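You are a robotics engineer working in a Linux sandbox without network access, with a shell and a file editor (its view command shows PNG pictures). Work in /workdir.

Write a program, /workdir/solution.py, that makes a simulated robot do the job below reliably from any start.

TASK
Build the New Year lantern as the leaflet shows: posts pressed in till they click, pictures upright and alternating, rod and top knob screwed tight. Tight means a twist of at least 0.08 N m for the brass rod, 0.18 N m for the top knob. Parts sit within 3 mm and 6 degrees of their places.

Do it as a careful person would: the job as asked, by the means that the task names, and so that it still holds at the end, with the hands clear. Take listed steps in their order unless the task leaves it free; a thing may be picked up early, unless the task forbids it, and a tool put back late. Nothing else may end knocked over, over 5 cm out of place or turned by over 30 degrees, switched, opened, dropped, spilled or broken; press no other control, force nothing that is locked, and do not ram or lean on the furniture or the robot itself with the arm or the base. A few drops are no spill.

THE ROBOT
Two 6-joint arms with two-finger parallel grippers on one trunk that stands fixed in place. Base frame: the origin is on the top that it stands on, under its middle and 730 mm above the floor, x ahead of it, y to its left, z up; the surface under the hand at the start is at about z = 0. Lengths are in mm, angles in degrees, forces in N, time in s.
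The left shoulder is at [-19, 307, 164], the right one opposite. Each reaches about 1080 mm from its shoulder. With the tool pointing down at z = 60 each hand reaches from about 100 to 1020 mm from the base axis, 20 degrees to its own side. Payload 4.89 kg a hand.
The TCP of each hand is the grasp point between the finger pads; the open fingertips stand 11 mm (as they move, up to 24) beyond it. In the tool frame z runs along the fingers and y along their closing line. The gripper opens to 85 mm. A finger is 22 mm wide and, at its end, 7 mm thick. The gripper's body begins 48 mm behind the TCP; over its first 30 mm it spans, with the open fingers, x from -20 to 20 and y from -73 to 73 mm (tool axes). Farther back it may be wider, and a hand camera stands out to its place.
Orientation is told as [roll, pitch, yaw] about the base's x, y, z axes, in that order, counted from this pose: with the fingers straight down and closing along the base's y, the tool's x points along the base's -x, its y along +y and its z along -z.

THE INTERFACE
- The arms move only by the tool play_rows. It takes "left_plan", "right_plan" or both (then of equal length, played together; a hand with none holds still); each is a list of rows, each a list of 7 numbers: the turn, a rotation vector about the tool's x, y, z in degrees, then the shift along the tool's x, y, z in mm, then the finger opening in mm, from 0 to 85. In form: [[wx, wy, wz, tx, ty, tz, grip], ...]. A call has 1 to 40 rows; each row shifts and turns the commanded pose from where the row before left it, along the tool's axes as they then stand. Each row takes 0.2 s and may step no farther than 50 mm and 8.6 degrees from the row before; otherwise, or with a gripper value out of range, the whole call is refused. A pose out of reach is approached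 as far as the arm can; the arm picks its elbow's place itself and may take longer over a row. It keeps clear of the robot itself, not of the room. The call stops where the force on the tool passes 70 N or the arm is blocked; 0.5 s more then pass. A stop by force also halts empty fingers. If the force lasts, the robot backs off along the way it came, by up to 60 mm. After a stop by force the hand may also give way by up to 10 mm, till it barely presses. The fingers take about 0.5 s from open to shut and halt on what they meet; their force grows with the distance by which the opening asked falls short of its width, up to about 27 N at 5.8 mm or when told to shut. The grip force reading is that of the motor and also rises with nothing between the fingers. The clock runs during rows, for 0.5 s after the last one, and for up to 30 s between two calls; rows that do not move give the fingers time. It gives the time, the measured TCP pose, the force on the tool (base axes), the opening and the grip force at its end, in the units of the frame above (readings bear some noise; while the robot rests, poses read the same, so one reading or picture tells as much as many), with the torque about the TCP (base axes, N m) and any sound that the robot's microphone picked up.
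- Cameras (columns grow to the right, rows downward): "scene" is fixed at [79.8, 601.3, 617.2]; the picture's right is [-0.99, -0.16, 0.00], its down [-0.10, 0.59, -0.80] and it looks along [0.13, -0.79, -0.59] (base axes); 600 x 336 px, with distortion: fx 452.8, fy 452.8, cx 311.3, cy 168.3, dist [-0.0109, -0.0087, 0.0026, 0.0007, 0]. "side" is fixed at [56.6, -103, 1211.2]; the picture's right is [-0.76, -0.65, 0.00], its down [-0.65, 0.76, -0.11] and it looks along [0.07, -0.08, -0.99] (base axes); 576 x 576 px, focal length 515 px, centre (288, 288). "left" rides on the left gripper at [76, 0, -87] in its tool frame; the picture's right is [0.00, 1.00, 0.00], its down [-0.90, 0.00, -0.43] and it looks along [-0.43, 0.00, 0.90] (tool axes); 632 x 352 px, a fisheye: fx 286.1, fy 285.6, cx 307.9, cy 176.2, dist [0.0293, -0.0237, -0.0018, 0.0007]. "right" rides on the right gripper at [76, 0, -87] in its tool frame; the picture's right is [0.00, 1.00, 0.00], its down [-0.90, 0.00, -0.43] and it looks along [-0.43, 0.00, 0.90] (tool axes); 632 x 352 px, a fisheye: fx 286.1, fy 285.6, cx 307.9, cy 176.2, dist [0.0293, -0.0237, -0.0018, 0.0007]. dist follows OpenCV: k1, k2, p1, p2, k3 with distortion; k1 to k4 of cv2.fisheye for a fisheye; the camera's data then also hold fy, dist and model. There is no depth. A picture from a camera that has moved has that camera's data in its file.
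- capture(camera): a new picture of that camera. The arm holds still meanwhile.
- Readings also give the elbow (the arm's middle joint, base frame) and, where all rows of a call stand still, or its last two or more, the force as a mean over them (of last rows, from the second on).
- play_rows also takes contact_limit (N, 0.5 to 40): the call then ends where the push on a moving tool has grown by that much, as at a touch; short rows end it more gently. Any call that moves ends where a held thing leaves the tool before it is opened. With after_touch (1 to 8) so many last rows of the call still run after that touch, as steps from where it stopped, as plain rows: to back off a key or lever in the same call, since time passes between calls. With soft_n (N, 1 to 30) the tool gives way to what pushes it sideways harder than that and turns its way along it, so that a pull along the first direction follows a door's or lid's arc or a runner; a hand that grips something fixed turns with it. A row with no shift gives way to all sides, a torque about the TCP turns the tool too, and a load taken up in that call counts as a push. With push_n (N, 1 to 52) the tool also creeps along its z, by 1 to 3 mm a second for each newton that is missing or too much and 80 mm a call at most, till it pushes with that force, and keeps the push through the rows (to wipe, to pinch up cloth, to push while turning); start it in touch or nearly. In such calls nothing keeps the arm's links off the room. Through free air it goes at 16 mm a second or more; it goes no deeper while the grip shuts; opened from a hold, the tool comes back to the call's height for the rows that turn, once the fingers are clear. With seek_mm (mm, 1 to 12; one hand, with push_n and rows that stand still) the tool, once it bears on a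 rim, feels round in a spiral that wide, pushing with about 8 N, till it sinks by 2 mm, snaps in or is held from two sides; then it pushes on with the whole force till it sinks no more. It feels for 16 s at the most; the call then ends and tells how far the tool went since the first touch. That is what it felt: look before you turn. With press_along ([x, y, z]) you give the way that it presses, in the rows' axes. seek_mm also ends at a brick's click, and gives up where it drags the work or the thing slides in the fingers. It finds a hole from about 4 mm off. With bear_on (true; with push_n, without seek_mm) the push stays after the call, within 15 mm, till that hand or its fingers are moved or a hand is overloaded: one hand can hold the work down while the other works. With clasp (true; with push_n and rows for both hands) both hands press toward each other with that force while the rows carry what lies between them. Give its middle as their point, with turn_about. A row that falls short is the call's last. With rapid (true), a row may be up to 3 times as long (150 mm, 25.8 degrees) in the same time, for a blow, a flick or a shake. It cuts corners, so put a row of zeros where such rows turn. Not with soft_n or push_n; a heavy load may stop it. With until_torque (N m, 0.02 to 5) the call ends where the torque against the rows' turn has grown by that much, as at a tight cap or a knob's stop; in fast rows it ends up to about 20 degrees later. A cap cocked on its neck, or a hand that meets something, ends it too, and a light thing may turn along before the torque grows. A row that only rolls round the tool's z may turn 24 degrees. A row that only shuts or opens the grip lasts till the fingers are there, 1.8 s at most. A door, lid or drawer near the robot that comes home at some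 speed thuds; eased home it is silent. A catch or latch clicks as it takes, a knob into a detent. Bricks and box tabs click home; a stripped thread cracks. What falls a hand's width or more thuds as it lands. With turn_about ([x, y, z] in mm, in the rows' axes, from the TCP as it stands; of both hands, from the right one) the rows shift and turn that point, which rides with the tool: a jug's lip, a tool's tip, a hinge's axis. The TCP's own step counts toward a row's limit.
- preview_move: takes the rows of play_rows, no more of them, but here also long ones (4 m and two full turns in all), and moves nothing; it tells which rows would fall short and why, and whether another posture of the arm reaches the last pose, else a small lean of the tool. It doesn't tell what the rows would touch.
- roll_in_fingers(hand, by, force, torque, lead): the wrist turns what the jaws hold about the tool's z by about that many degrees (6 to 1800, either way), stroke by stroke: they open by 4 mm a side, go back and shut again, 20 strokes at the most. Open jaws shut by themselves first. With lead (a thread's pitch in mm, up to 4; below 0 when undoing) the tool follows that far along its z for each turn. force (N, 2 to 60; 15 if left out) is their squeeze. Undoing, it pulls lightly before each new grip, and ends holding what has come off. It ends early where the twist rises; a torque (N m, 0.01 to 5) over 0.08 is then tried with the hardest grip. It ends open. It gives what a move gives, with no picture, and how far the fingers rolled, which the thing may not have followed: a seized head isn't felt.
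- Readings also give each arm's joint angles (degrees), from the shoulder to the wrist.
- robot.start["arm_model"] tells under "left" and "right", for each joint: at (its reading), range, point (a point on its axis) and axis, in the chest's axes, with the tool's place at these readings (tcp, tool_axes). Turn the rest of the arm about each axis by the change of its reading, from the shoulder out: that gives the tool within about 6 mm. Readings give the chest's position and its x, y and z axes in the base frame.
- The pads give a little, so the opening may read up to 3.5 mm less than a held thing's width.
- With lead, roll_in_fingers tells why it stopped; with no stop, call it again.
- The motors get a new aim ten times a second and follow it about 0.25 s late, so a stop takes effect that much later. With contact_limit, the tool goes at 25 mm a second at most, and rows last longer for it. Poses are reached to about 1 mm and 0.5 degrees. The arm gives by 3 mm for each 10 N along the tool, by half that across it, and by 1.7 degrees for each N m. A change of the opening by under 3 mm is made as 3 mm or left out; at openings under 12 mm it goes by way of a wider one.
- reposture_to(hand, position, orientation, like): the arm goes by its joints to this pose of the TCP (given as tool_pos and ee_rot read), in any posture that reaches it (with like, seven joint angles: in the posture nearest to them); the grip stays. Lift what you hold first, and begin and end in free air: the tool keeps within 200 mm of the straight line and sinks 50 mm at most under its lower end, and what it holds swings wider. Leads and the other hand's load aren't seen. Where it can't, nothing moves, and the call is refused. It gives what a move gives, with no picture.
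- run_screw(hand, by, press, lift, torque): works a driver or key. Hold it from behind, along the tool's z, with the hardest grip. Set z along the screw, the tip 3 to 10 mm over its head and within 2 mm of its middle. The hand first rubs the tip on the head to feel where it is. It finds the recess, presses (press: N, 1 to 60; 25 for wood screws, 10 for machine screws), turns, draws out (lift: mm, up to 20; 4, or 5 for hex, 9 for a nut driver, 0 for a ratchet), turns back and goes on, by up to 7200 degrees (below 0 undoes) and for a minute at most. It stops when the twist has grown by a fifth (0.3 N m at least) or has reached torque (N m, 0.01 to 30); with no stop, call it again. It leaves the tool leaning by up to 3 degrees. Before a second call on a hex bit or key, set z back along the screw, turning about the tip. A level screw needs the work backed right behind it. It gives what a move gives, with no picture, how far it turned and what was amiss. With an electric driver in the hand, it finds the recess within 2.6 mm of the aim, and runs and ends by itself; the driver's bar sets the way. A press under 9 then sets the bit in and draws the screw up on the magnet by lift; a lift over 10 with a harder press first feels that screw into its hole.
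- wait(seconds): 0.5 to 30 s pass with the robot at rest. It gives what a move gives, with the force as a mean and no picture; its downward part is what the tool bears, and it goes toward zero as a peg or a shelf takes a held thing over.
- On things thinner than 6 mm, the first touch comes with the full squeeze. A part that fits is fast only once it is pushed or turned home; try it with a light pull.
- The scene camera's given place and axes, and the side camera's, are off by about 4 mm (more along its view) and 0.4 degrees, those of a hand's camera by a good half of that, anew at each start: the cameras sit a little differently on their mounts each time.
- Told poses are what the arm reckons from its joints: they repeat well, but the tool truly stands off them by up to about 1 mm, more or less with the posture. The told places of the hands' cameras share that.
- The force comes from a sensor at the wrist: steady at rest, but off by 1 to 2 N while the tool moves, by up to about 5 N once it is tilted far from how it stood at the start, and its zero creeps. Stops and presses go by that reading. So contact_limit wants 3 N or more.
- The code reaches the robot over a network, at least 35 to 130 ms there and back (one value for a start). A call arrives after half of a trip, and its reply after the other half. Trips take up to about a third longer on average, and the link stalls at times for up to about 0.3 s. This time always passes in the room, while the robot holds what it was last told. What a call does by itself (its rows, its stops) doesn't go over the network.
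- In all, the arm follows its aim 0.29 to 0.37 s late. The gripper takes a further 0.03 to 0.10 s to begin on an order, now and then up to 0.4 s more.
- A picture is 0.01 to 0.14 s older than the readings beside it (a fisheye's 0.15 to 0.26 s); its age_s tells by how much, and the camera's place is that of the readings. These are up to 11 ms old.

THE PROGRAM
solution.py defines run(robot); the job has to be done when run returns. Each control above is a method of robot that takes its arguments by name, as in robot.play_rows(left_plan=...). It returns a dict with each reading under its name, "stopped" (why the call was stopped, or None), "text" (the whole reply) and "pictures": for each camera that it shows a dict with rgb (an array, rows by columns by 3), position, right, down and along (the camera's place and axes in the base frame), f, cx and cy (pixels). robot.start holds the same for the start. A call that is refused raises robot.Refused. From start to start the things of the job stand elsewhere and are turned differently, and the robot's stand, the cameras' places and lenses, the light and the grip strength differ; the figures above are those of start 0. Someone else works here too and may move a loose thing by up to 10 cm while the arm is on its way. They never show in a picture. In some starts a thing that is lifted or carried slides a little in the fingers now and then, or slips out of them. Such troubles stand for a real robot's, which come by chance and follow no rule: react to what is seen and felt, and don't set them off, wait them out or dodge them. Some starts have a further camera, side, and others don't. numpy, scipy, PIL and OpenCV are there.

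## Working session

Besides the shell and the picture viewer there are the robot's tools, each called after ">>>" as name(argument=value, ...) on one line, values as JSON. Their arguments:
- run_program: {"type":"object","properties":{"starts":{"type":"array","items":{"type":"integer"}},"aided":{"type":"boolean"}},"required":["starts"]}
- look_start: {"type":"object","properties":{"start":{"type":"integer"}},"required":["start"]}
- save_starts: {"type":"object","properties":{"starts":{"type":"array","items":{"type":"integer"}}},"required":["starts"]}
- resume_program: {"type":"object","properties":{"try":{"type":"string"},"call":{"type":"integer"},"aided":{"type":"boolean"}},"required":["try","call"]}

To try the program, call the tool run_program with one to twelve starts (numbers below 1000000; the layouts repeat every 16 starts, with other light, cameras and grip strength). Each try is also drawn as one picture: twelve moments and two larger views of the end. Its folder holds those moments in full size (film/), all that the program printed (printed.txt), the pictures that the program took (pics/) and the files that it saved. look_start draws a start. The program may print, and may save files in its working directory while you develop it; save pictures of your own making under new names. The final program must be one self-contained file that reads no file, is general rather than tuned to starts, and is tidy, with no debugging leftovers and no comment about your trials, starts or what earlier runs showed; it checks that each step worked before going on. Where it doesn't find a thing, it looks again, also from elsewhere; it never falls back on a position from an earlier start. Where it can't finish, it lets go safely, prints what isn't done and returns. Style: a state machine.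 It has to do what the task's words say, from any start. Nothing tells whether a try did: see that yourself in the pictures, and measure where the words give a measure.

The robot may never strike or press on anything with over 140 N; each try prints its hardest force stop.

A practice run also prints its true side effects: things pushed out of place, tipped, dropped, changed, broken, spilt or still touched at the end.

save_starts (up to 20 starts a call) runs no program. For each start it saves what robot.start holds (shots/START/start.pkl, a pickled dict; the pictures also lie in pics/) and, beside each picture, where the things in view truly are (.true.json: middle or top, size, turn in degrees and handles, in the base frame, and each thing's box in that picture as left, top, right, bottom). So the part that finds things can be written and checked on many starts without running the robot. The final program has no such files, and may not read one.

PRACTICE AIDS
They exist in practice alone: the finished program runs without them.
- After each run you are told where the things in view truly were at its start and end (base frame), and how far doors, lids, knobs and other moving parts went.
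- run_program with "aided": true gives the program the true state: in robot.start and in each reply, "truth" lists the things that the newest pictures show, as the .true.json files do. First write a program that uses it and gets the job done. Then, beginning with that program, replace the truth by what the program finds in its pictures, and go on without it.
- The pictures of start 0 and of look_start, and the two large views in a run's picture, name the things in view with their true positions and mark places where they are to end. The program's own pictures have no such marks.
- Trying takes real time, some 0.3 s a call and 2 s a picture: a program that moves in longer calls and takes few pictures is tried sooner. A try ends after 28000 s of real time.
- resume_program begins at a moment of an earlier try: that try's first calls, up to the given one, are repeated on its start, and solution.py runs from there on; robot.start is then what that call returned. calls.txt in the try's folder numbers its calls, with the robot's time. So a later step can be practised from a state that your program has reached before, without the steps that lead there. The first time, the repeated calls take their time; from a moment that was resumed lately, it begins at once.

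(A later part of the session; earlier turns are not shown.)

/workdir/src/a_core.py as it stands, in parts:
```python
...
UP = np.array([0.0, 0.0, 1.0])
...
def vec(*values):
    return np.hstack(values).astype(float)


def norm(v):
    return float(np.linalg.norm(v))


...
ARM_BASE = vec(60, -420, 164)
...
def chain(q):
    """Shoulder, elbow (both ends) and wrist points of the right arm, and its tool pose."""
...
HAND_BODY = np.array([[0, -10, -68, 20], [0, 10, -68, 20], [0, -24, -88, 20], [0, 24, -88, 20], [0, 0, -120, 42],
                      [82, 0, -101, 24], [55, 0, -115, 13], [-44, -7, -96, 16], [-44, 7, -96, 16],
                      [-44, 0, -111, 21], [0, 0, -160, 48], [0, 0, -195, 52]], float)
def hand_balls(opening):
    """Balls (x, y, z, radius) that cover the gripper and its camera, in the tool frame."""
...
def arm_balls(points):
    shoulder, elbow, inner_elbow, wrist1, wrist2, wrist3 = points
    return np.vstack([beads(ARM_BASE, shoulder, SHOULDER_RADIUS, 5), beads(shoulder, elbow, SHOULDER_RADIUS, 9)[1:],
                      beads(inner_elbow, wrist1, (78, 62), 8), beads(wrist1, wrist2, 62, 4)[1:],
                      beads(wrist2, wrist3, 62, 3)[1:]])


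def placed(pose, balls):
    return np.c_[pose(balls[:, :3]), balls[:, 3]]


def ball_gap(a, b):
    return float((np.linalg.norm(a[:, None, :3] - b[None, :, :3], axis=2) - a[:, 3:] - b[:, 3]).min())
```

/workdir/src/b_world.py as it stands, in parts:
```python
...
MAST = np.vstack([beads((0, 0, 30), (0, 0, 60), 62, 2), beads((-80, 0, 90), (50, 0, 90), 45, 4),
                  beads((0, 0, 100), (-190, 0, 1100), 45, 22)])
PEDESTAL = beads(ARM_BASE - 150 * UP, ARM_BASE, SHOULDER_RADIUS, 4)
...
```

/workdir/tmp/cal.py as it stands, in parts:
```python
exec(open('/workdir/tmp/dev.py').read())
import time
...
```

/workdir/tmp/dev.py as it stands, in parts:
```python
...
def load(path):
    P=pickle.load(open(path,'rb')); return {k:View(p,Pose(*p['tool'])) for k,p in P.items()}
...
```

>>> run_program(starts=[2], aided=true)

```text
start 2: the program ran to its end; ended at 66 s after 702 calls; force stops 0; side effects: none; picture: runs/009_start2/film.png
truly, at the start (base frame, mm): lantern base middle [359.0, -442.0, 19.0], turned -12.0 degrees; light ring middle [366.0, -871.0, 10.0], turned 89.0 degrees; shade tube middle [145.0, -237.0, 35.0], turned 46.0 degrees; lantern crown middle [475.0, -148.0, 5.0], turned -7.0 degrees; blossom pane middle [271.0, -91.0, 69.0], turned 3.0 degrees; blossom pane middle [273.0, -127.0, 69.0], turned 3.0 degrees; blossom pane middle [274.0, -162.0, 69.0], turned 3.0 degrees; bamboo pane middle [276.0, -198.0, 69.0], turned 3.0 degrees; bamboo pane middle [277.0, -234.0, 69.0], turned 3.0 degrees; bamboo pane middle [279.0, -270.0, 69.0], turned 3.0 degrees; lantern roof middle [415.0, -657.0, 28.0], turned -180.0 degrees; jade ring middle [159.0, -602.0, 5.0], turned -76.0 degrees; brass rod middle [243.0, -752.0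, 92.0], turned 180.0 degrees; lantern post middle [222.0, -630.0, 69.0], turned 180.0 degrees; lantern post middle [222.0, -670.0, 69.0], turned 180.0 degrees; lantern post middle [221.0, -710.0, 69.0], turned 180.0 degrees
truly, at the end (base frame, mm): lantern base middle [359.0, -442.0, 19.0], turned -12.0 degrees; light ring middle [366.0, -871.0, 10.0], turned 89.0 degrees; shade tube middle [145.0, -237.0, 35.0], turned 46.0 degrees; lantern crown middle [475.0, -148.0, 5.0], turned -7.0 degrees; blossom pane middle [271.0, -91.0, 69.0], turned 3.0 degrees; blossom pane middle [273.0, -127.0, 69.0], turned 3.0 degrees; blossom pane middle [274.0, -162.0, 69.0], turned 3.0 degrees; bamboo pane middle [276.0, -198.0, 69.0], turned 3.0 degrees; bamboo pane middle [277.0, -234.0, 69.0], turned 3.0 degrees; bamboo pane middle [279.0, -270.0, 69.0], turned 3.0 degrees; lantern roof middle [415.0, -657.0, 28.0], turned -180.0 degrees; jade ring middle [159.0, -602.0, 5.0], turned -76.0 degrees; brass rod middle [243.0, -752.0, 92.0], turned 180.0 degrees; lantern post middle [222.0, -630.0, 69.0], turned 180.0 degrees; lantern post middle [222.0, -670.0, 69.0], turned 180.0 degrees; lantern post middle [221.0, -710.0, 69.0], turned 180.0 degrees
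left [38.2, -10.1, 0.0, 40.2, 30.2, 90.0, 38.2] []
```

```bash
cd /workdir && cat > tmp/selfc.py <<'E'
exec(open('/workdir/tmp/dev.py').read())
import re,collections
D=pickle.load(open('runs/009_start2/prev.pkl','rb'))
print(collections.Counter(re.sub(r'[-\d.]+','#',t)[:110] for _,t in D).most_common(6))
def parts(q):
    (S,E,E2,W1,W2,W3),t=chain(q); z=t.R[:,2]
    seg=lambda a,b,n=12:np.linspace(a,b,n)
    A=dict(ped=seg(ARM_BASE-164*UP,ARM_BASE),sh=seg(ARM_BASE,S),up=seg(S,E,30),fore=seg(E2,W1,30),mast=seg(vec(0,0,0),vec(0,0,100)),pole=seg(vec(0,0,100),vec(-190,0,1100),60))
    B=dict(fore=seg(E2,W1,30),w1=seg(W1,W2),w2=seg(W2,W3),w3=seg(W3,W3+100*z),body=seg(W3+100*z,W3+190*z),fing=t([[0,y,zz] for y in(-50,0,50) for zz in (-60,-30,0)]),cam=t([[82,0,-101]]),up=seg(S,E,30))
    out={}
    for a in A:
        for b in B:
            if a==b or (a,b) in (('fore','w1'),('fore','w2'),('up','fore'),('fore','up'),('sh','up'),('ped','up')): continue
            out[a+'-'+b]=np.linalg.norm(A[a][:,None]-B[b][None],axis=2).min()
    out['bend']=180-q[3]
    return out
ok=[];bad=[]
for path,t in D:
    m=re.search(r'row (\d+): ([^;]*); short by ([\d.]+)',t)
    if m is None: ok+=[parts(q) for q in path[-6:]]
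    else:
        k=int(re.search(r'short: rows? (\d+)',t).group(1))-1
        ok+=[parts(q) for q in path[max(6,k-3):k]]
        if 'meet' in t: bad.append((parts(path[k]),m.group(2),path[k]))
keys=list(ok[0]); mins={k:min(o[k] for o in ok) for k in keys}
cnt=collections.Counter(); un=[]
for b,why,q in bad:
    d={k:b[k]-mins[k] for k in keys}; k=min(d,key=d.get); cnt[k]+=1
    if d[k]>0: un.append((k,round(d[k]),why,q.round()))
print(len(ok),len(bad),[(k,round(mins[k]),cnt[k]) for k in keys])
print(len(un)); [print(u) for u in sorted(un,key=lambda u:-u[1])[:12]]
pickle.dump((ok,bad),open('tmp/selfc.pkl','wb'))
E
python3 tmp/selfc.py
```

```text
[('every row is in reach', 536), ("right hand would fall short: row # (row #: the arm would meet the robot's body; short by # mm and # degrees; n", 53), ("right hand would fall short: row #, # (row #: the arm would meet the robot's body; short by # mm and # degrees", 36), ("right hand would fall short: row #, #, # (row #: the arm would meet the robot's body; short by # mm and # degr", 32), ("right hand would fall short: row #, #, #, # (row #: the arm would meet the robot's body; short by # mm and # d", 22), ("right hand would fall short: row #, #, #, #, # (row #: the arm would meet the robot's body; short by # mm and ", 10)]
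3704 164 [('ped-fore', 147, 0), ('ped-w1', 147, 0), ('ped-w2', 199, 0), ('ped-w3', 177, 0), ('ped-body', 129, 2), ('ped-fing', 91, 29), ('ped-cam', 102, 1), ('sh-fore', 147, 0), ('sh-w1', 147, 1), ('sh-w2', 147, 0), ('sh-w3', 150, 1), ('sh-body', 122, 5), ('sh-fing', 84, 58), ('sh-cam', 92, 3), ('up-w1', 135, 0), ('up-w2', 135, 0), ('up-w3', 150, 1), ('up-body', 119, 2), ('up-fing', 68, 3), ('up-cam', 110, 9), ('fore-w3', 108, 0), ('fore-body', 108, 0), ('fore-fing', 105, 16), ('fore-cam', 51, 0), ('mast-fore', 214, 0), ('mast-w1', 115, 0), ('mast-w2', 77, 1), ('mast-w3', 77, 0), ('mast-body', 76, 2), ('mast-fing', 31, 2), ('mast-cam', 74, 1), ('mast-up', 280, 1), ('pole-fore', 111, 0), ('pole-w1', 54, 0), ('pole-w2', 48, 0), ('pole-w3', 61, 5), ('pole-body', 39, 0), ('pole-fing', 16, 9), ('pole-cam', 29, 4), ('pole-up', 75, 1), ('bend', 20, 7)]
55
('up-w3', 16, "the arm would meet the robot's body", array([-41., -42.,   0., 142.,  50.,  53.,  44.]))
('sh-fing', 14, "the arm would meet the robot's body", array([ -50.,  -42.,    0.,  142.,   71.,   61., -134.]))
('ped-fing', 13, "the arm would meet the robot's body", array([ 69., -33.,   0., 133.,  53., 121., -62.]))
('ped-fing', 13, "the arm would meet the robot's body", array([ -3., -49.,   0., 129.,  44., 119.,  84.]))
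('sh-fing', 12, "the arm would meet the robot's body", array([-93., -41.,   0., 144.,  89.,  91., -77.]))
('sh-fing', 11, "the arm would meet the robot's body", array([-100.,  -16.,    0.,  140.,   74.,   78.,  115.]))
('bend', 10, "the arm would meet the robot's body", array([-100.,    8.,    0.,  150.,   95.,   82.,  101.]))
('sh-fing', 10, "the arm would meet the robot's body", array([-12.,  -4.,   0., 143.,  82.,  96., 153.]))
('sh-fing', 10, "the arm would meet the robot's body", array([-47., -37.,   0., 127.,  41., 108., -90.]))
('pole-up', 10, "the arm would meet the robot's body", array([-48., -50.,   0., 124.,  32.,  96.,  84.]))
('ped-fing', 9, "the arm would meet the robot's body", array([   9.,   -2.,    0.,  145.,   92.,  103., -110.]))
('sh-fing', 9, "the arm would meet the robot's body", array([-107.,  -16.,    0.,  134.,   66.,   77.,    6.]))
```

```bash
cd /workdir && cat > tmp/selfc2.py <<'E'
exec(open('/workdir/tmp/dev.py').read())
import re
D=pickle.load(open('runs/009_start2/prev.pkl','rb'))
ok=[];bad=[]
for path,t in D:
    m=re.search(r'row (\d+): ([^;]*); short by ([\d.]+)',t)
    if m is None: ok+=path[-3:]
    else:
        k=int(re.search(r'short: rows? (\d+)',t).group(1))-1
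        ok+=path[max(6,k-3):k]
        if 'meet' in t: bad.append(path[k])
def feats(q):
    pts,t=chain(q); arm=arm_balls(pts); own=np.vstack([PEDESTAL,arm[:13]]); hb=placed(t,hand_balls(85))
    P=[[0,0,-242],[0,0,-190],[0,0,-140],[0,0,-100],[82,0,-101]]
    f=[ball_gap(np.c_[t([p]),[0]],own) for p in P]+[ball_gap(hb[len(HAND_BODY):],own),ball_gap(hb[:len(HAND_BODY)-2],own), min(ball_gap(arm,MAST),ball_gap(hb,MAST))]
    return f
F=np.array([feats(q) for q in ok]); G=np.array([feats(q) for q in bad])
print(F.min(0).round(),np.percentile(F,1,axis=0).round())
for th in ([75,75,55,0,30,0,0,0],[85,80,60,0,30,5,5,5],[85,80,65,0,35,10,10,5],[85,85,70,0,35,14,14,10]):
    g=(G-th).min(1); f=(F-th).min(1); print(th,(g>0).sum(),(f<0).sum(),len(g),len(f))
for i in np.where(g>0)[0]: print(G[i].round(),bad[i].round())
E
python3 tmp/selfc2.py
```

```text
[ 67.  70.  68.  62.   9. -27. -15. -57.] [121. 118. 101.  84.  47.  -1.  20. -34.]
[75, 75, 55, 0, 30, 0, 0, 0] 25 184 164 2096
[85, 80, 60, 0, 30, 5, 5, 5] 24 233 164 2096
[85, 80, 65, 0, 35, 10, 10, 5] 20 258 164 2096
[85, 85, 70, 0, 35, 14, 14, 10] 20 299 164 2096
[235. 241. 242. 240. 285. 169. 199. 274.] [ -69.    2.    0.  146.  148.  150. -115.]
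[142. 164. 183. 197. 252. 152. 142. 106.] [-93. -36.   0. 160. 186. 122. 121.]
[197. 180. 164. 152. 208.  79. 106.  60.] [-57. -34.   0. 147. 101. 154. -89.]
[196. 210. 226. 227. 191. 158. 167.  22.] [ 64.  17.   0. 151. 175. 150.  55.]
[223. 206. 188. 175. 241. 111. 120. 112.] [ -86.  -32.    0.  144.  104.  147. -112.]
[283. 277. 268. 258. 204. 188. 180. 130.] [-29. -18.   0. 136. 114. 148.  68.]
[239. 235. 226. 216. 154. 161. 130. 160.] [ 16.  11.   0. 145. 130. 149.  55.]
[218. 207. 194. 185. 256. 134. 128. 203.] [ -37.   -3.    0.  147.  120.  150. -128.]
[213. 199. 184. 173.  94. 141.  70. 125.] [-18. -19.   0. 147. 112. 149.  33.]
[194. 177. 161. 149. 221. 100.  92.  14.] [ -44.  -38.    0.  145.   88.  158. -154.]
[344. 338. 338. 339. 396. 271. 286. 266.] [ -73.   -8.    0.  122.  103.  151. -107.]
[155. 136. 118. 106. 172.  46.  52. 138.] [ -18.  -16.    0.  153.  103.  150. -110.]
[339. 331. 328. 325. 401. 279. 264. 180.] [  36.   -8.    0.  121.   91.  154. -152.]
[125. 100.  88.  88.  92.  15.  45. 154.] [  1. -46.   0. 160. 117.  64.  60.]
[136. 162. 184. 191. 133. 135. 109. 173.] [-17.  21.   0. 160. 194. 131. -57.]
[253. 248. 238. 230. 292. 167. 178. 125.] [ -16.  -19.    0.  142.  122.  151. -116.]
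[310. 310. 313. 304. 235. 254. 211. 197.] [-34.  20.   0. 131. 124. 147.  45.]
[118. 110. 115. 128. 179.  76.  79.  84.] [   4.  -32.    0.  160.  112.   23. -163.]
[268. 259. 247. 236. 308. 184. 178. 172.] [  30.  -33.    0.  138.  109.  150. -124.]
[225. 222. 212. 206. 129. 173. 105.  48.] [ 65. -21.   0. 147. 130. 153.  33.]
```

```bash
cd /workdir; ls; ls src ex tmp runs; cat mk2.sh; cat src/a_core.py
```

```text
ex
lib0.py
mk.sh
mk2.sh
pics
runs
shots
solution.py
src
start0
tmp
ex:
common.py
e1.py
e2.py
e3.py
e4.py
e5.py
e6.py
e7.py

runs:
002_start2
004_start11
005_start2
006_start11
006_start12
006_start6
007_start2
008_start2
009_start2

src:
a_core.py
b_world.py
c_view.py

tmp:
a.png
b.png
cal.py
dev.py
lay.py
m8.pkl
m_left.png
m_right.png
m_scene.png
m_side.png
mont.py
o.png
selfc.pkl
selfc.py
selfc2.py
sum.py
#!/bin/bash
cat src/a_core.py src/b_world.py src/c_view.py ex/common.py $1 > solution.py
"""Builds the New Year lantern with the right arm, guided by its hand camera.

Lengths are in mm, angles in degrees, forces in N; places are in the robot's base frame.
"""
import itertools
import math

import cv2
import numpy as np
from scipy import ndimage, optimize
from scipy.spatial.transform import Rotation

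# ---------------------------------------------------------------- small geometry

UP = np.array([0.0, 0.0, 1.0])
TOOL_DOWN = np.diag([-1.0, 1.0, -1.0])
MIRROR = np.diag([1.0, -1.0, 1.0])


def vec(*values):
    return np.hstack(values).astype(float)


def norm(v):
    return float(np.linalg.norm(v))


def unit(v):
    return v / (np.linalg.norm(v, axis=-1, keepdims=True) + 1e-12)


def wrap(angle, period=360.0):
    return (angle + period / 2) % period - period / 2


def heading(angle):
    return vec(math.cos(math.radians(angle)), math.sin(math.radians(angle)), 0)


def bearing(v):
    return math.degrees(math.atan2(v[1], v[0]))


def turn(rotvec):
    return Rotation.from_rotvec(rotvec, degrees=True).as_matrix()


def rotvec_of(matrix):
    return Rotation.from_matrix(matrix).as_rotvec(degrees=True)


def yawed(angle):
    return turn(UP * angle)


def tool_axes(yaw, lean=0.0):
    """Tool axes: the camera sits on the side opposite to yaw, a positive lean points the fingers to yaw."""
    return yawed(yaw) @ turn([0, -lean, 0]) @ TOOL_DOWN


class Pose:
    """A rigid placement: position p and axes R."""

    def __init__(self, p=(0, 0, 0), R=np.eye(3)):
        self.p, self.R = np.array(p, float), np.array(R, float)

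    def __matmul__(self, other):
        return Pose(self.p + self.R @ other.p, self.R @ other.R)

    def __call__(self, points):
        return np.asarray(points, float) @ self.R.T + self.p

    def __add__(self, shift):
        return Pose(self.p + shift, self.R)

    def inverse(self):
        return Pose(-self.R.T @ self.p, self.R.T)

    def towards(self, other, share):
        return Pose(self.p + share * (other.p - self.p), self.R @ turn(share * rotvec_of(self.R.T @ other.R)))

    def gap_to(self, other):
        return norm(other.p - self.p), norm(rotvec_of(self.R.T @ other.R))

    @property
    def yaw(self):
        return bearing(self.R[:, 0])

    @property
    def tilt(self):
        return math.degrees(math.acos(np.clip(self.R[2, 2], -1, 1)))


def flat(xy, yaw=0.0, z=0.0):
    return Pose(vec(xy[:2], z), yawed(yaw))


class Trouble(Exception):
    """A step did not work; the state machine decides whether to try again."""


# ---------------------------------------------------------------- the arm's shape

ARM_BASE = vec(60, -420, 164)
SHOULDER_OUT, FOREARM_IN, WRIST_OUT = 138.0, 131.0, 127.0
UPPER_ARM, FOREARM, WRIST_LINK, HAND = 425.0, 392.0, 100.0, 242.0
SIDE_OFFSET = SHOULDER_OUT - FOREARM_IN + WRIST_OUT
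JOINT_LOW = vec(-165, -90, 0, 8, -60, 18, -171)
JOINT_HIGH = vec(165, 100, 0, 160, 265, 162, 171)
SHOULDER_RADIUS = 84.0
SHOULDER_SWEEP = SHOULDER_OUT + SHOULDER_RADIUS


def chain(q):
    """Shoulder, elbow (both ends) and wrist points of the right arm, and its tool pose."""
    swing, lift, _, bend, nod, sway, roll = np.radians(q)
    ahead = vec(math.cos(swing), math.sin(swing), 0)
    left = vec(-ahead[1], ahead[0], 0)
    along = lambda angle: math.sin(angle) * ahead + math.cos(angle) * UP
    shoulder = ARM_BASE + SHOULDER_OUT * left
    elbow = shoulder + UPPER_ARM * along(lift)
    inner_elbow = elbow - FOREARM_IN * left
    wrist1 = inner_elbow + FOREARM * along(lift + bend)
    wrist2 = wrist1 + WRIST_OUT * left
    link = along(lift + bend - nod + math.pi / 2)
    wrist3 = wrist2 + WRIST_LINK * link
    z = left * math.cos(sway) - along(lift + bend - nod) * math.sin(sway)
    x = -link * math.cos(roll) - np.cross(z, link) * math.sin(roll)
    tool = Pose(wrist3 + HAND * z, np.stack([x, np.cross(z, x), z], 1))
    return (shoulder, elbow, inner_elbow, wrist1, wrist2, wrist3), tool


def tool_at(q):
    return chain(q)[1]


def joints_for(tool):
    """The right arm's joint angles, elbow up and facing its work, or None where it can't reach."""
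    z = tool.R[:, 2]
    wrist = tool.p - HAND * z - ARM_BASE
    out = math.hypot(wrist[0], wrist[1])
    if out < SIDE_OFFSET + 15:
        return None
    swing = bearing(wrist) - math.degrees(math.asin(SIDE_OFFSET / out))
    ahead, left = heading(swing), heading(swing + 90)
    link = unit(np.cross(z, left))
    reach, rise = (wrist - WRIST_LINK * link) @ ahead, (wrist - WRIST_LINK * link)[2]
    cosine = (reach ** 2 + rise ** 2 - UPPER_ARM ** 2 - FOREARM ** 2) / (2 * UPPER_ARM * FOREARM)
    if abs(cosine) > 1:
        return None
    bend = math.acos(cosine)
    lift = math.atan2(reach, rise) - math.atan2(FOREARM * math.sin(bend), UPPER_ARM + FOREARM * cosine)
    nod = lift + bend - math.atan2(-link[2], link @ ahead)
    sway = math.acos(np.clip(z @ left, -1, 1))
    roll = math.atan2(tool.R[:, 0] @ np.cross(link, z), -tool.R[:, 0] @ link)
    q = vec(wrap(swing), np.degrees([lift, 0, bend, nod, sway, roll]))
    return q if np.all(q >= JOINT_LOW) and np.all(q <= JOINT_HIGH) else None


def fingertip(opening):
    """How far the fingertips stand beyond the TCP."""
    return 11 + 57 * (math.sqrt(1 - ((opening / 2 - 5) / 57) ** 2) - 0.753)


def beads(a, b, radius, count):
    return np.c_[np.linspace(a, b, count), np.linspace(*np.broadcast_to(radius, 2), count)]


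HAND_BODY = np.array([[0, -10, -68, 20], [0, 10, -68, 20], [0, -24, -88, 20], [0, 24, -88, 20], [0, 0, -120, 42],
                      [82, 0, -101, 24], [55, 0, -115, 13], [-44, -7, -96, 16], [-44, 7, -96, 16],
                      [-44, 0, -111, 21], [0, 0, -160, 48], [0, 0, -195, 52]], float)


def hand_balls(opening):
    """Balls (x, y, z, radius) that cover the gripper and its camera, in the tool frame."""
    tip, half = fingertip(opening), opening / 2
    parts = [HAND_BODY]
    for side, edge in itertools.product((-1, 1), (-1, 1)):
        crank = vec(6 * edge, side * (56 + opening / 7), -62 - opening * 0.29)
        parts.append(beads((5 * edge, side * (half + 6), tip - 6), (5 * edge, side * (half + 6), tip - 33), 6, 4))
        parts.append(beads((11 * edge, side * (half + 7), tip - 45), (11 * edge, side * 13, -80), 8, 4))
        parts.append(beads((6 * edge, side * (half + 24), tip - 47), crank, 9, 4))
    return np.vstack(parts)


def arm_balls(points):
    shoulder, elbow, inner_elbow, wrist1, wrist2, wrist3 = points
    return np.vstack([beads(ARM_BASE, shoulder, SHOULDER_RADIUS, 5), beads(shoulder, elbow, SHOULDER_RADIUS, 9)[1:],
                      beads(inner_elbow, wrist1, (78, 62), 8), beads(wrist1, wrist2, 62, 4)[1:],
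                      beads(wrist2, wrist3, 62, 3)[1:]])


def placed(pose, balls):
    return np.c_[pose(balls[:, :3]), balls[:, 3]]


def ball_gap(a, b):
    return float((np.linalg.norm(a[:, None, :3] - b[None, :, :3], axis=2) - a[:, 3:] - b[:, 3]).min())
```

```bash
cd /workdir; cat src/b_world.py; cat ex/common.py
```

```text
# ---------------------------------------------------------------- what is in the way

def solid(xy, top, radius=0.0, half=(0.0, 0.0), yaw=0.0, bottom=-50.0):
    """An upright solid whose footprint is a box with rounded corners."""
    return np.array([[xy[0], xy[1], *heading(yaw)[:2], half[0], half[1], radius, bottom, top]], float)


def solid_gaps(balls, solids):
    """Distance from each ball to each solid."""
    dx, dy = balls[:, :1] - solids[:, 0], balls[:, 1:2] - solids[:, 1]
    u = np.abs(dx * solids[:, 2] + dy * solids[:, 3]) - solids[:, 4]
    v = np.abs(dy * solids[:, 2] - dx * solids[:, 3]) - solids[:, 5]
    side = np.hypot(np.maximum(u, 0), np.maximum(v, 0)) + np.minimum(np.maximum(u, v), 0) - solids[:, 6]
    height = np.maximum(solids[:, 7] - balls[:, 2:3], balls[:, 2:3] - solids[:, 8])
    outside = np.hypot(np.maximum(side, 0), np.maximum(height, 0))
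    return outside + np.minimum(np.maximum(side, height), 0) - balls[:, 3:]


MAST = np.vstack([beads((0, 0, 30), (0, 0, 60), 62, 2), beads((-80, 0, 90), (50, 0, 90), 45, 4),
                  beads((0, 0, 100), (-190, 0, 1100), 45, 22)])
PEDESTAL = beads(ARM_BASE - 150 * UP, ARM_BASE, SHOULDER_RADIUS, 4)
NO_BALLS = np.zeros((0, 4))


class World:
    """Named solids on the table, the robot's fixed parts, and the room that the arm has among them."""

    def __init__(self):
        self.solids = {}
        self.fixed = MAST

    def stacked(self, ignore=()):
        rows = [s for name, s in self.solids.items() if name not in ignore]
        return np.vstack(rows + [solid((0, 5000), 0)])

    def room(self, q, hand, load, solids):
        """The least gap, with the arm at q, between anything that moves and anything that it could hit."""
        points, tool = chain(q)
        arm, hand, load = arm_balls(points), placed(tool, hand), placed(tool, load)
        moving = np.vstack([arm, hand, load])
        front = np.vstack([arm[-6:], hand[:len(HAND_BODY)], hand[len(HAND_BODY)::4], load])
        body = hand[:len(HAND_BODY)]
        return min(float(solid_gaps(moving, solids).min()),
                   ball_gap(np.vstack([arm[:-6], front]), self.fixed),
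                   ball_gap(front[1:], np.vstack([PEDESTAL, arm[:11]])) + 10,
                   ball_gap(np.vstack([body[:-2], load]), arm[14:21]) + 25,
                   float((arm[:, 2] - arm[:, 3]).min()), float((body[:, 2] - body[:, 3]).min()) + 6)


# ---------------------------------------------------------------- moving the right arm

ROW_MM, ROW_DEG = 45.0, 8.0
TRAVEL_ROOM = 14.0


def eased(count):
    """Shares from 0 to 1 whose first and last steps are shorter than those in between."""
    steps = np.minimum(1.0, np.minimum(np.arange(count) + 1, count - np.arange(count)) / 3)
    return np.cumsum(steps) / steps.sum()


def joint_steps(a, b, mm, degrees):
    """How many even steps keep the tool's steps from joints a to b within these sizes."""
    poses = [tool_at(a + (b - a) * s) for s in np.linspace(0, 1, 9)]
    gaps = np.array([p.gap_to(n) for p, n in zip(poses, poses[1:])]).max(0) * 8
    return max(1, math.ceil(max(gaps[0] / mm, gaps[1] / degrees)))


class Arm:
    """Drives the right arm along paths that are checked against the world."""

    def __init__(self, robot, world):
        self.robot, self.world = robot, world
        self.reply = robot.start
        self.aim = self.tool
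        self.opening = 85.0
        self.load = NO_BALLS

    @property
    def tool(self):
        axes = Rotation.from_euler("xyz", self.reply["right_ee_rot"], degrees=True).as_matrix()
        return Pose(self.reply["right_tool_pos"], axes @ TOOL_DOWN)

    @property
    def joints(self):
        return vec(self.reply["right_joint angles"])

    @property
    def gap(self):
        return float(self.reply["right_finger_gap"])

    @property
    def force(self):
        return vec(self.reply["right_contact_force"])

    @property
    def torque(self):
        return vec(self.reply["right_torque"])

    def room_check(self, opening=None, load=None, ignore=()):
        """A function that gives the room at some joint angles, for this opening and load."""
        hand = hand_balls(max(self.opening, self.gap) if opening is None else opening)
        load, solids = self.load if load is None else load, self.world.stacked(ignore)
        return lambda q: -math.inf if q is None else self.world.room(q, hand, load, solids)

    def rows_through(self, poses):
        rows, last = [], self.aim
        for pose in poses:
            step = last.inverse() @ pose
            rows.append([*map(float, rotvec_of(step.R)), *map(float, step.p), float(self.opening)])
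            last = pose
        return rows

    def play(self, poses, **options):
        """Plays rows through these poses; tells whether the tool got to the last one."""
        for first in range(0, len(poses), 40):
            part = poses[first:first + 40]
            self.reply = self.robot.play_rows(right_plan=self.rows_through(part), **options)
            off, twisted = self.tool.gap_to(part[-1])
            arrived = not self.reply["stopped"] and off < 2.5 and twisted < 1.5
            self.aim = part[-1].towards(self.tool, 0.3) if arrived and not options else self.tool
            if not arrived:
                return False
        return True

    def line(self, goal, mm=ROW_MM, degrees=ROW_DEG, **options):
        off, twisted = self.aim.gap_to(goal)
        count = max(1, math.ceil(max(off / mm, twisted / degrees)))
        return self.play([self.aim.towards(goal, s) for s in eased(count + 2 * (count > 1))], **options)

    def shift(self, by, mm=ROW_MM, **options):
        return self.line(self.aim + by, mm, **options)

    def settle(self, goal, within=0.35):
        """Goes to a near pose, and again till the reading agrees with it sideways."""
        self.line(goal, 20)
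        for attempt in range(5):
            if norm((self.tool.p - goal.p)[:2]) < within * (1 + attempt / 4):
                return
            self.play([goal + 1.5 * UP, goal])

    def set_fingers(self, opening):
        self.opening = float(np.clip(opening, 0, 85))
        self.play([self.aim] * 2)

    def route(self, goal, room):
        """Joint waypoints to the goal that leave room, or None."""
        start = self.joints
        need = min(TRAVEL_ROOM, room(start) - 1, room(goal) - 1)
        raised = lambda q, by: joints_for(tool_at(q) + by * UP)
        tall = lambda q, roll: vec(q[0], -5, 0, 80, 75, 90, roll)
        options = [[]] + [[raised(start, by), raised(goal, by)] for by in (50, 110, 190, 280)]
        for by in (110, 40, 0):
            options.append([raised(start, by) if by else start, tall(start, start[6]), tall(goal, goal[6]),
                            raised(goal, by) if by else goal])
        for via in options:
            if any(q is None for q in via):
                continue
            legs = list(zip([start] + via, via + [goal]))
            if all(room(a + (b - a) * s) >= need for a, b in legs
                   for s in np.linspace(0, 1, joint_steps(a, b, 18, 4) + 1)[1:]):
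                return via + [goal]
        return None

    def follow(self, waypoints):
        poses = []
        for a, b in zip([self.joints] + waypoints, waypoints):
            count = joint_steps(a, b, ROW_MM - 4, ROW_DEG - 0.6)
            poses += [tool_at(a + (b - a) * s) for s in eased(count + 2 * (count > 1))]
        return self.play(poses)

    def reachable(self, *poses):
        """Asks the robot whether straight moves from here through these poses would fall short."""
        return "fall short" not in self.robot.preview_move(right_plan=self.rows_through(poses))["text"]

    def travel(self, goal, ignore=()):
        q = joints_for(goal)
        waypoints = None if q is None else self.route(q, self.room_check(ignore=ignore))
        if waypoints is None:
            raise Trouble("no clear way for the arm")
        if not self.follow(waypoints):
            raise Trouble("the arm did not get through")
import pickle
CAM=Pose((76,0,-87),np.array([[0,1,0],[-.903,0,-.43],[-.43,0,.903]]).T)
def extra(r): return [l for l in r['text'].split('\n') if not l.startswith(('left_','right_','chest','t:','right joints','left joints'))]
def park_left(robot):
    q=vec(robot.start['left_joint angles']); q[1:6]=[-10,0,40,30,90]
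    t=tool_at(q); R=MIRROR@t.R@MIRROR
    r=robot.reposture_to(hand='left',position=list(MIRROR@t.p),orientation=list(Rotation.from_matrix(R@TOOL_DOWN).as_euler('xyz',degrees=True)),like=list(q))
    print('left',r['left_joint angles'],extra(r))
def truth_world(robot):
    w=World(); T=robot.start['truth']
    for i,t in enumerate(T):
        c=t['centre']; n=t['name']; top=t['foot_top_z'][1]
        if 'pane' in n: w.solids[f'pane{i}']=np.vstack([solid(c,top,0,(26,2),t['yaw']),solid(c,26,0,(32,20),t['yaw'])])
        elif 'post' in n:
            w.solids[f'post{i}']=solid(c,top,7); w.solids[f'postb{i}']=solid(vec(c)-42*heading(t['yaw']),top,7)
        elif 'roof' in n: w.solids[n]=np.vstack([solid(c,20,107),solid(c,40,60),solid(c,56,18)])
        elif 'base' in n: w.solids[n]=np.vstack([solid(c,25,94),solid(c,37,4)])
        else: w.solids[n]=solid(c,top,t['size'][0]/2)
    w.solids['leaflet']=np.vstack([solid((550+k*25+200,-450),k*33+33,0,(200,900)) for k in range(8)])
    return w,{t['name']:t for t in T}
PICS={}
def shot(arm,name):
    p=arm.robot.capture(camera='right')['pictures']['right']; p=dict(p); p['tool']=(arm.tool.p,arm.tool.R); PICS[name]=p
    pickle.dump(PICS,open('pics.pkl','wb')); return p
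def look(arm,name,tgt,dist,yaws,lean):
    room=arm.room_check()
    for yaw in yaws:
        R=tool_axes(yaw,lean); cam=Pose((0,0,0),R)@CAM
        g=Pose(vec(tgt)-cam.R[:,2]*dist-cam.p,R)
        if room(joints_for(g))>8:
            try: arm.travel(g)
            except Trouble as e: print(name,yaw,e,extra(arm.reply)); continue
            shot(arm,name); print(name,yaw,arm.joints); return True
    print(name,'no pose')
```

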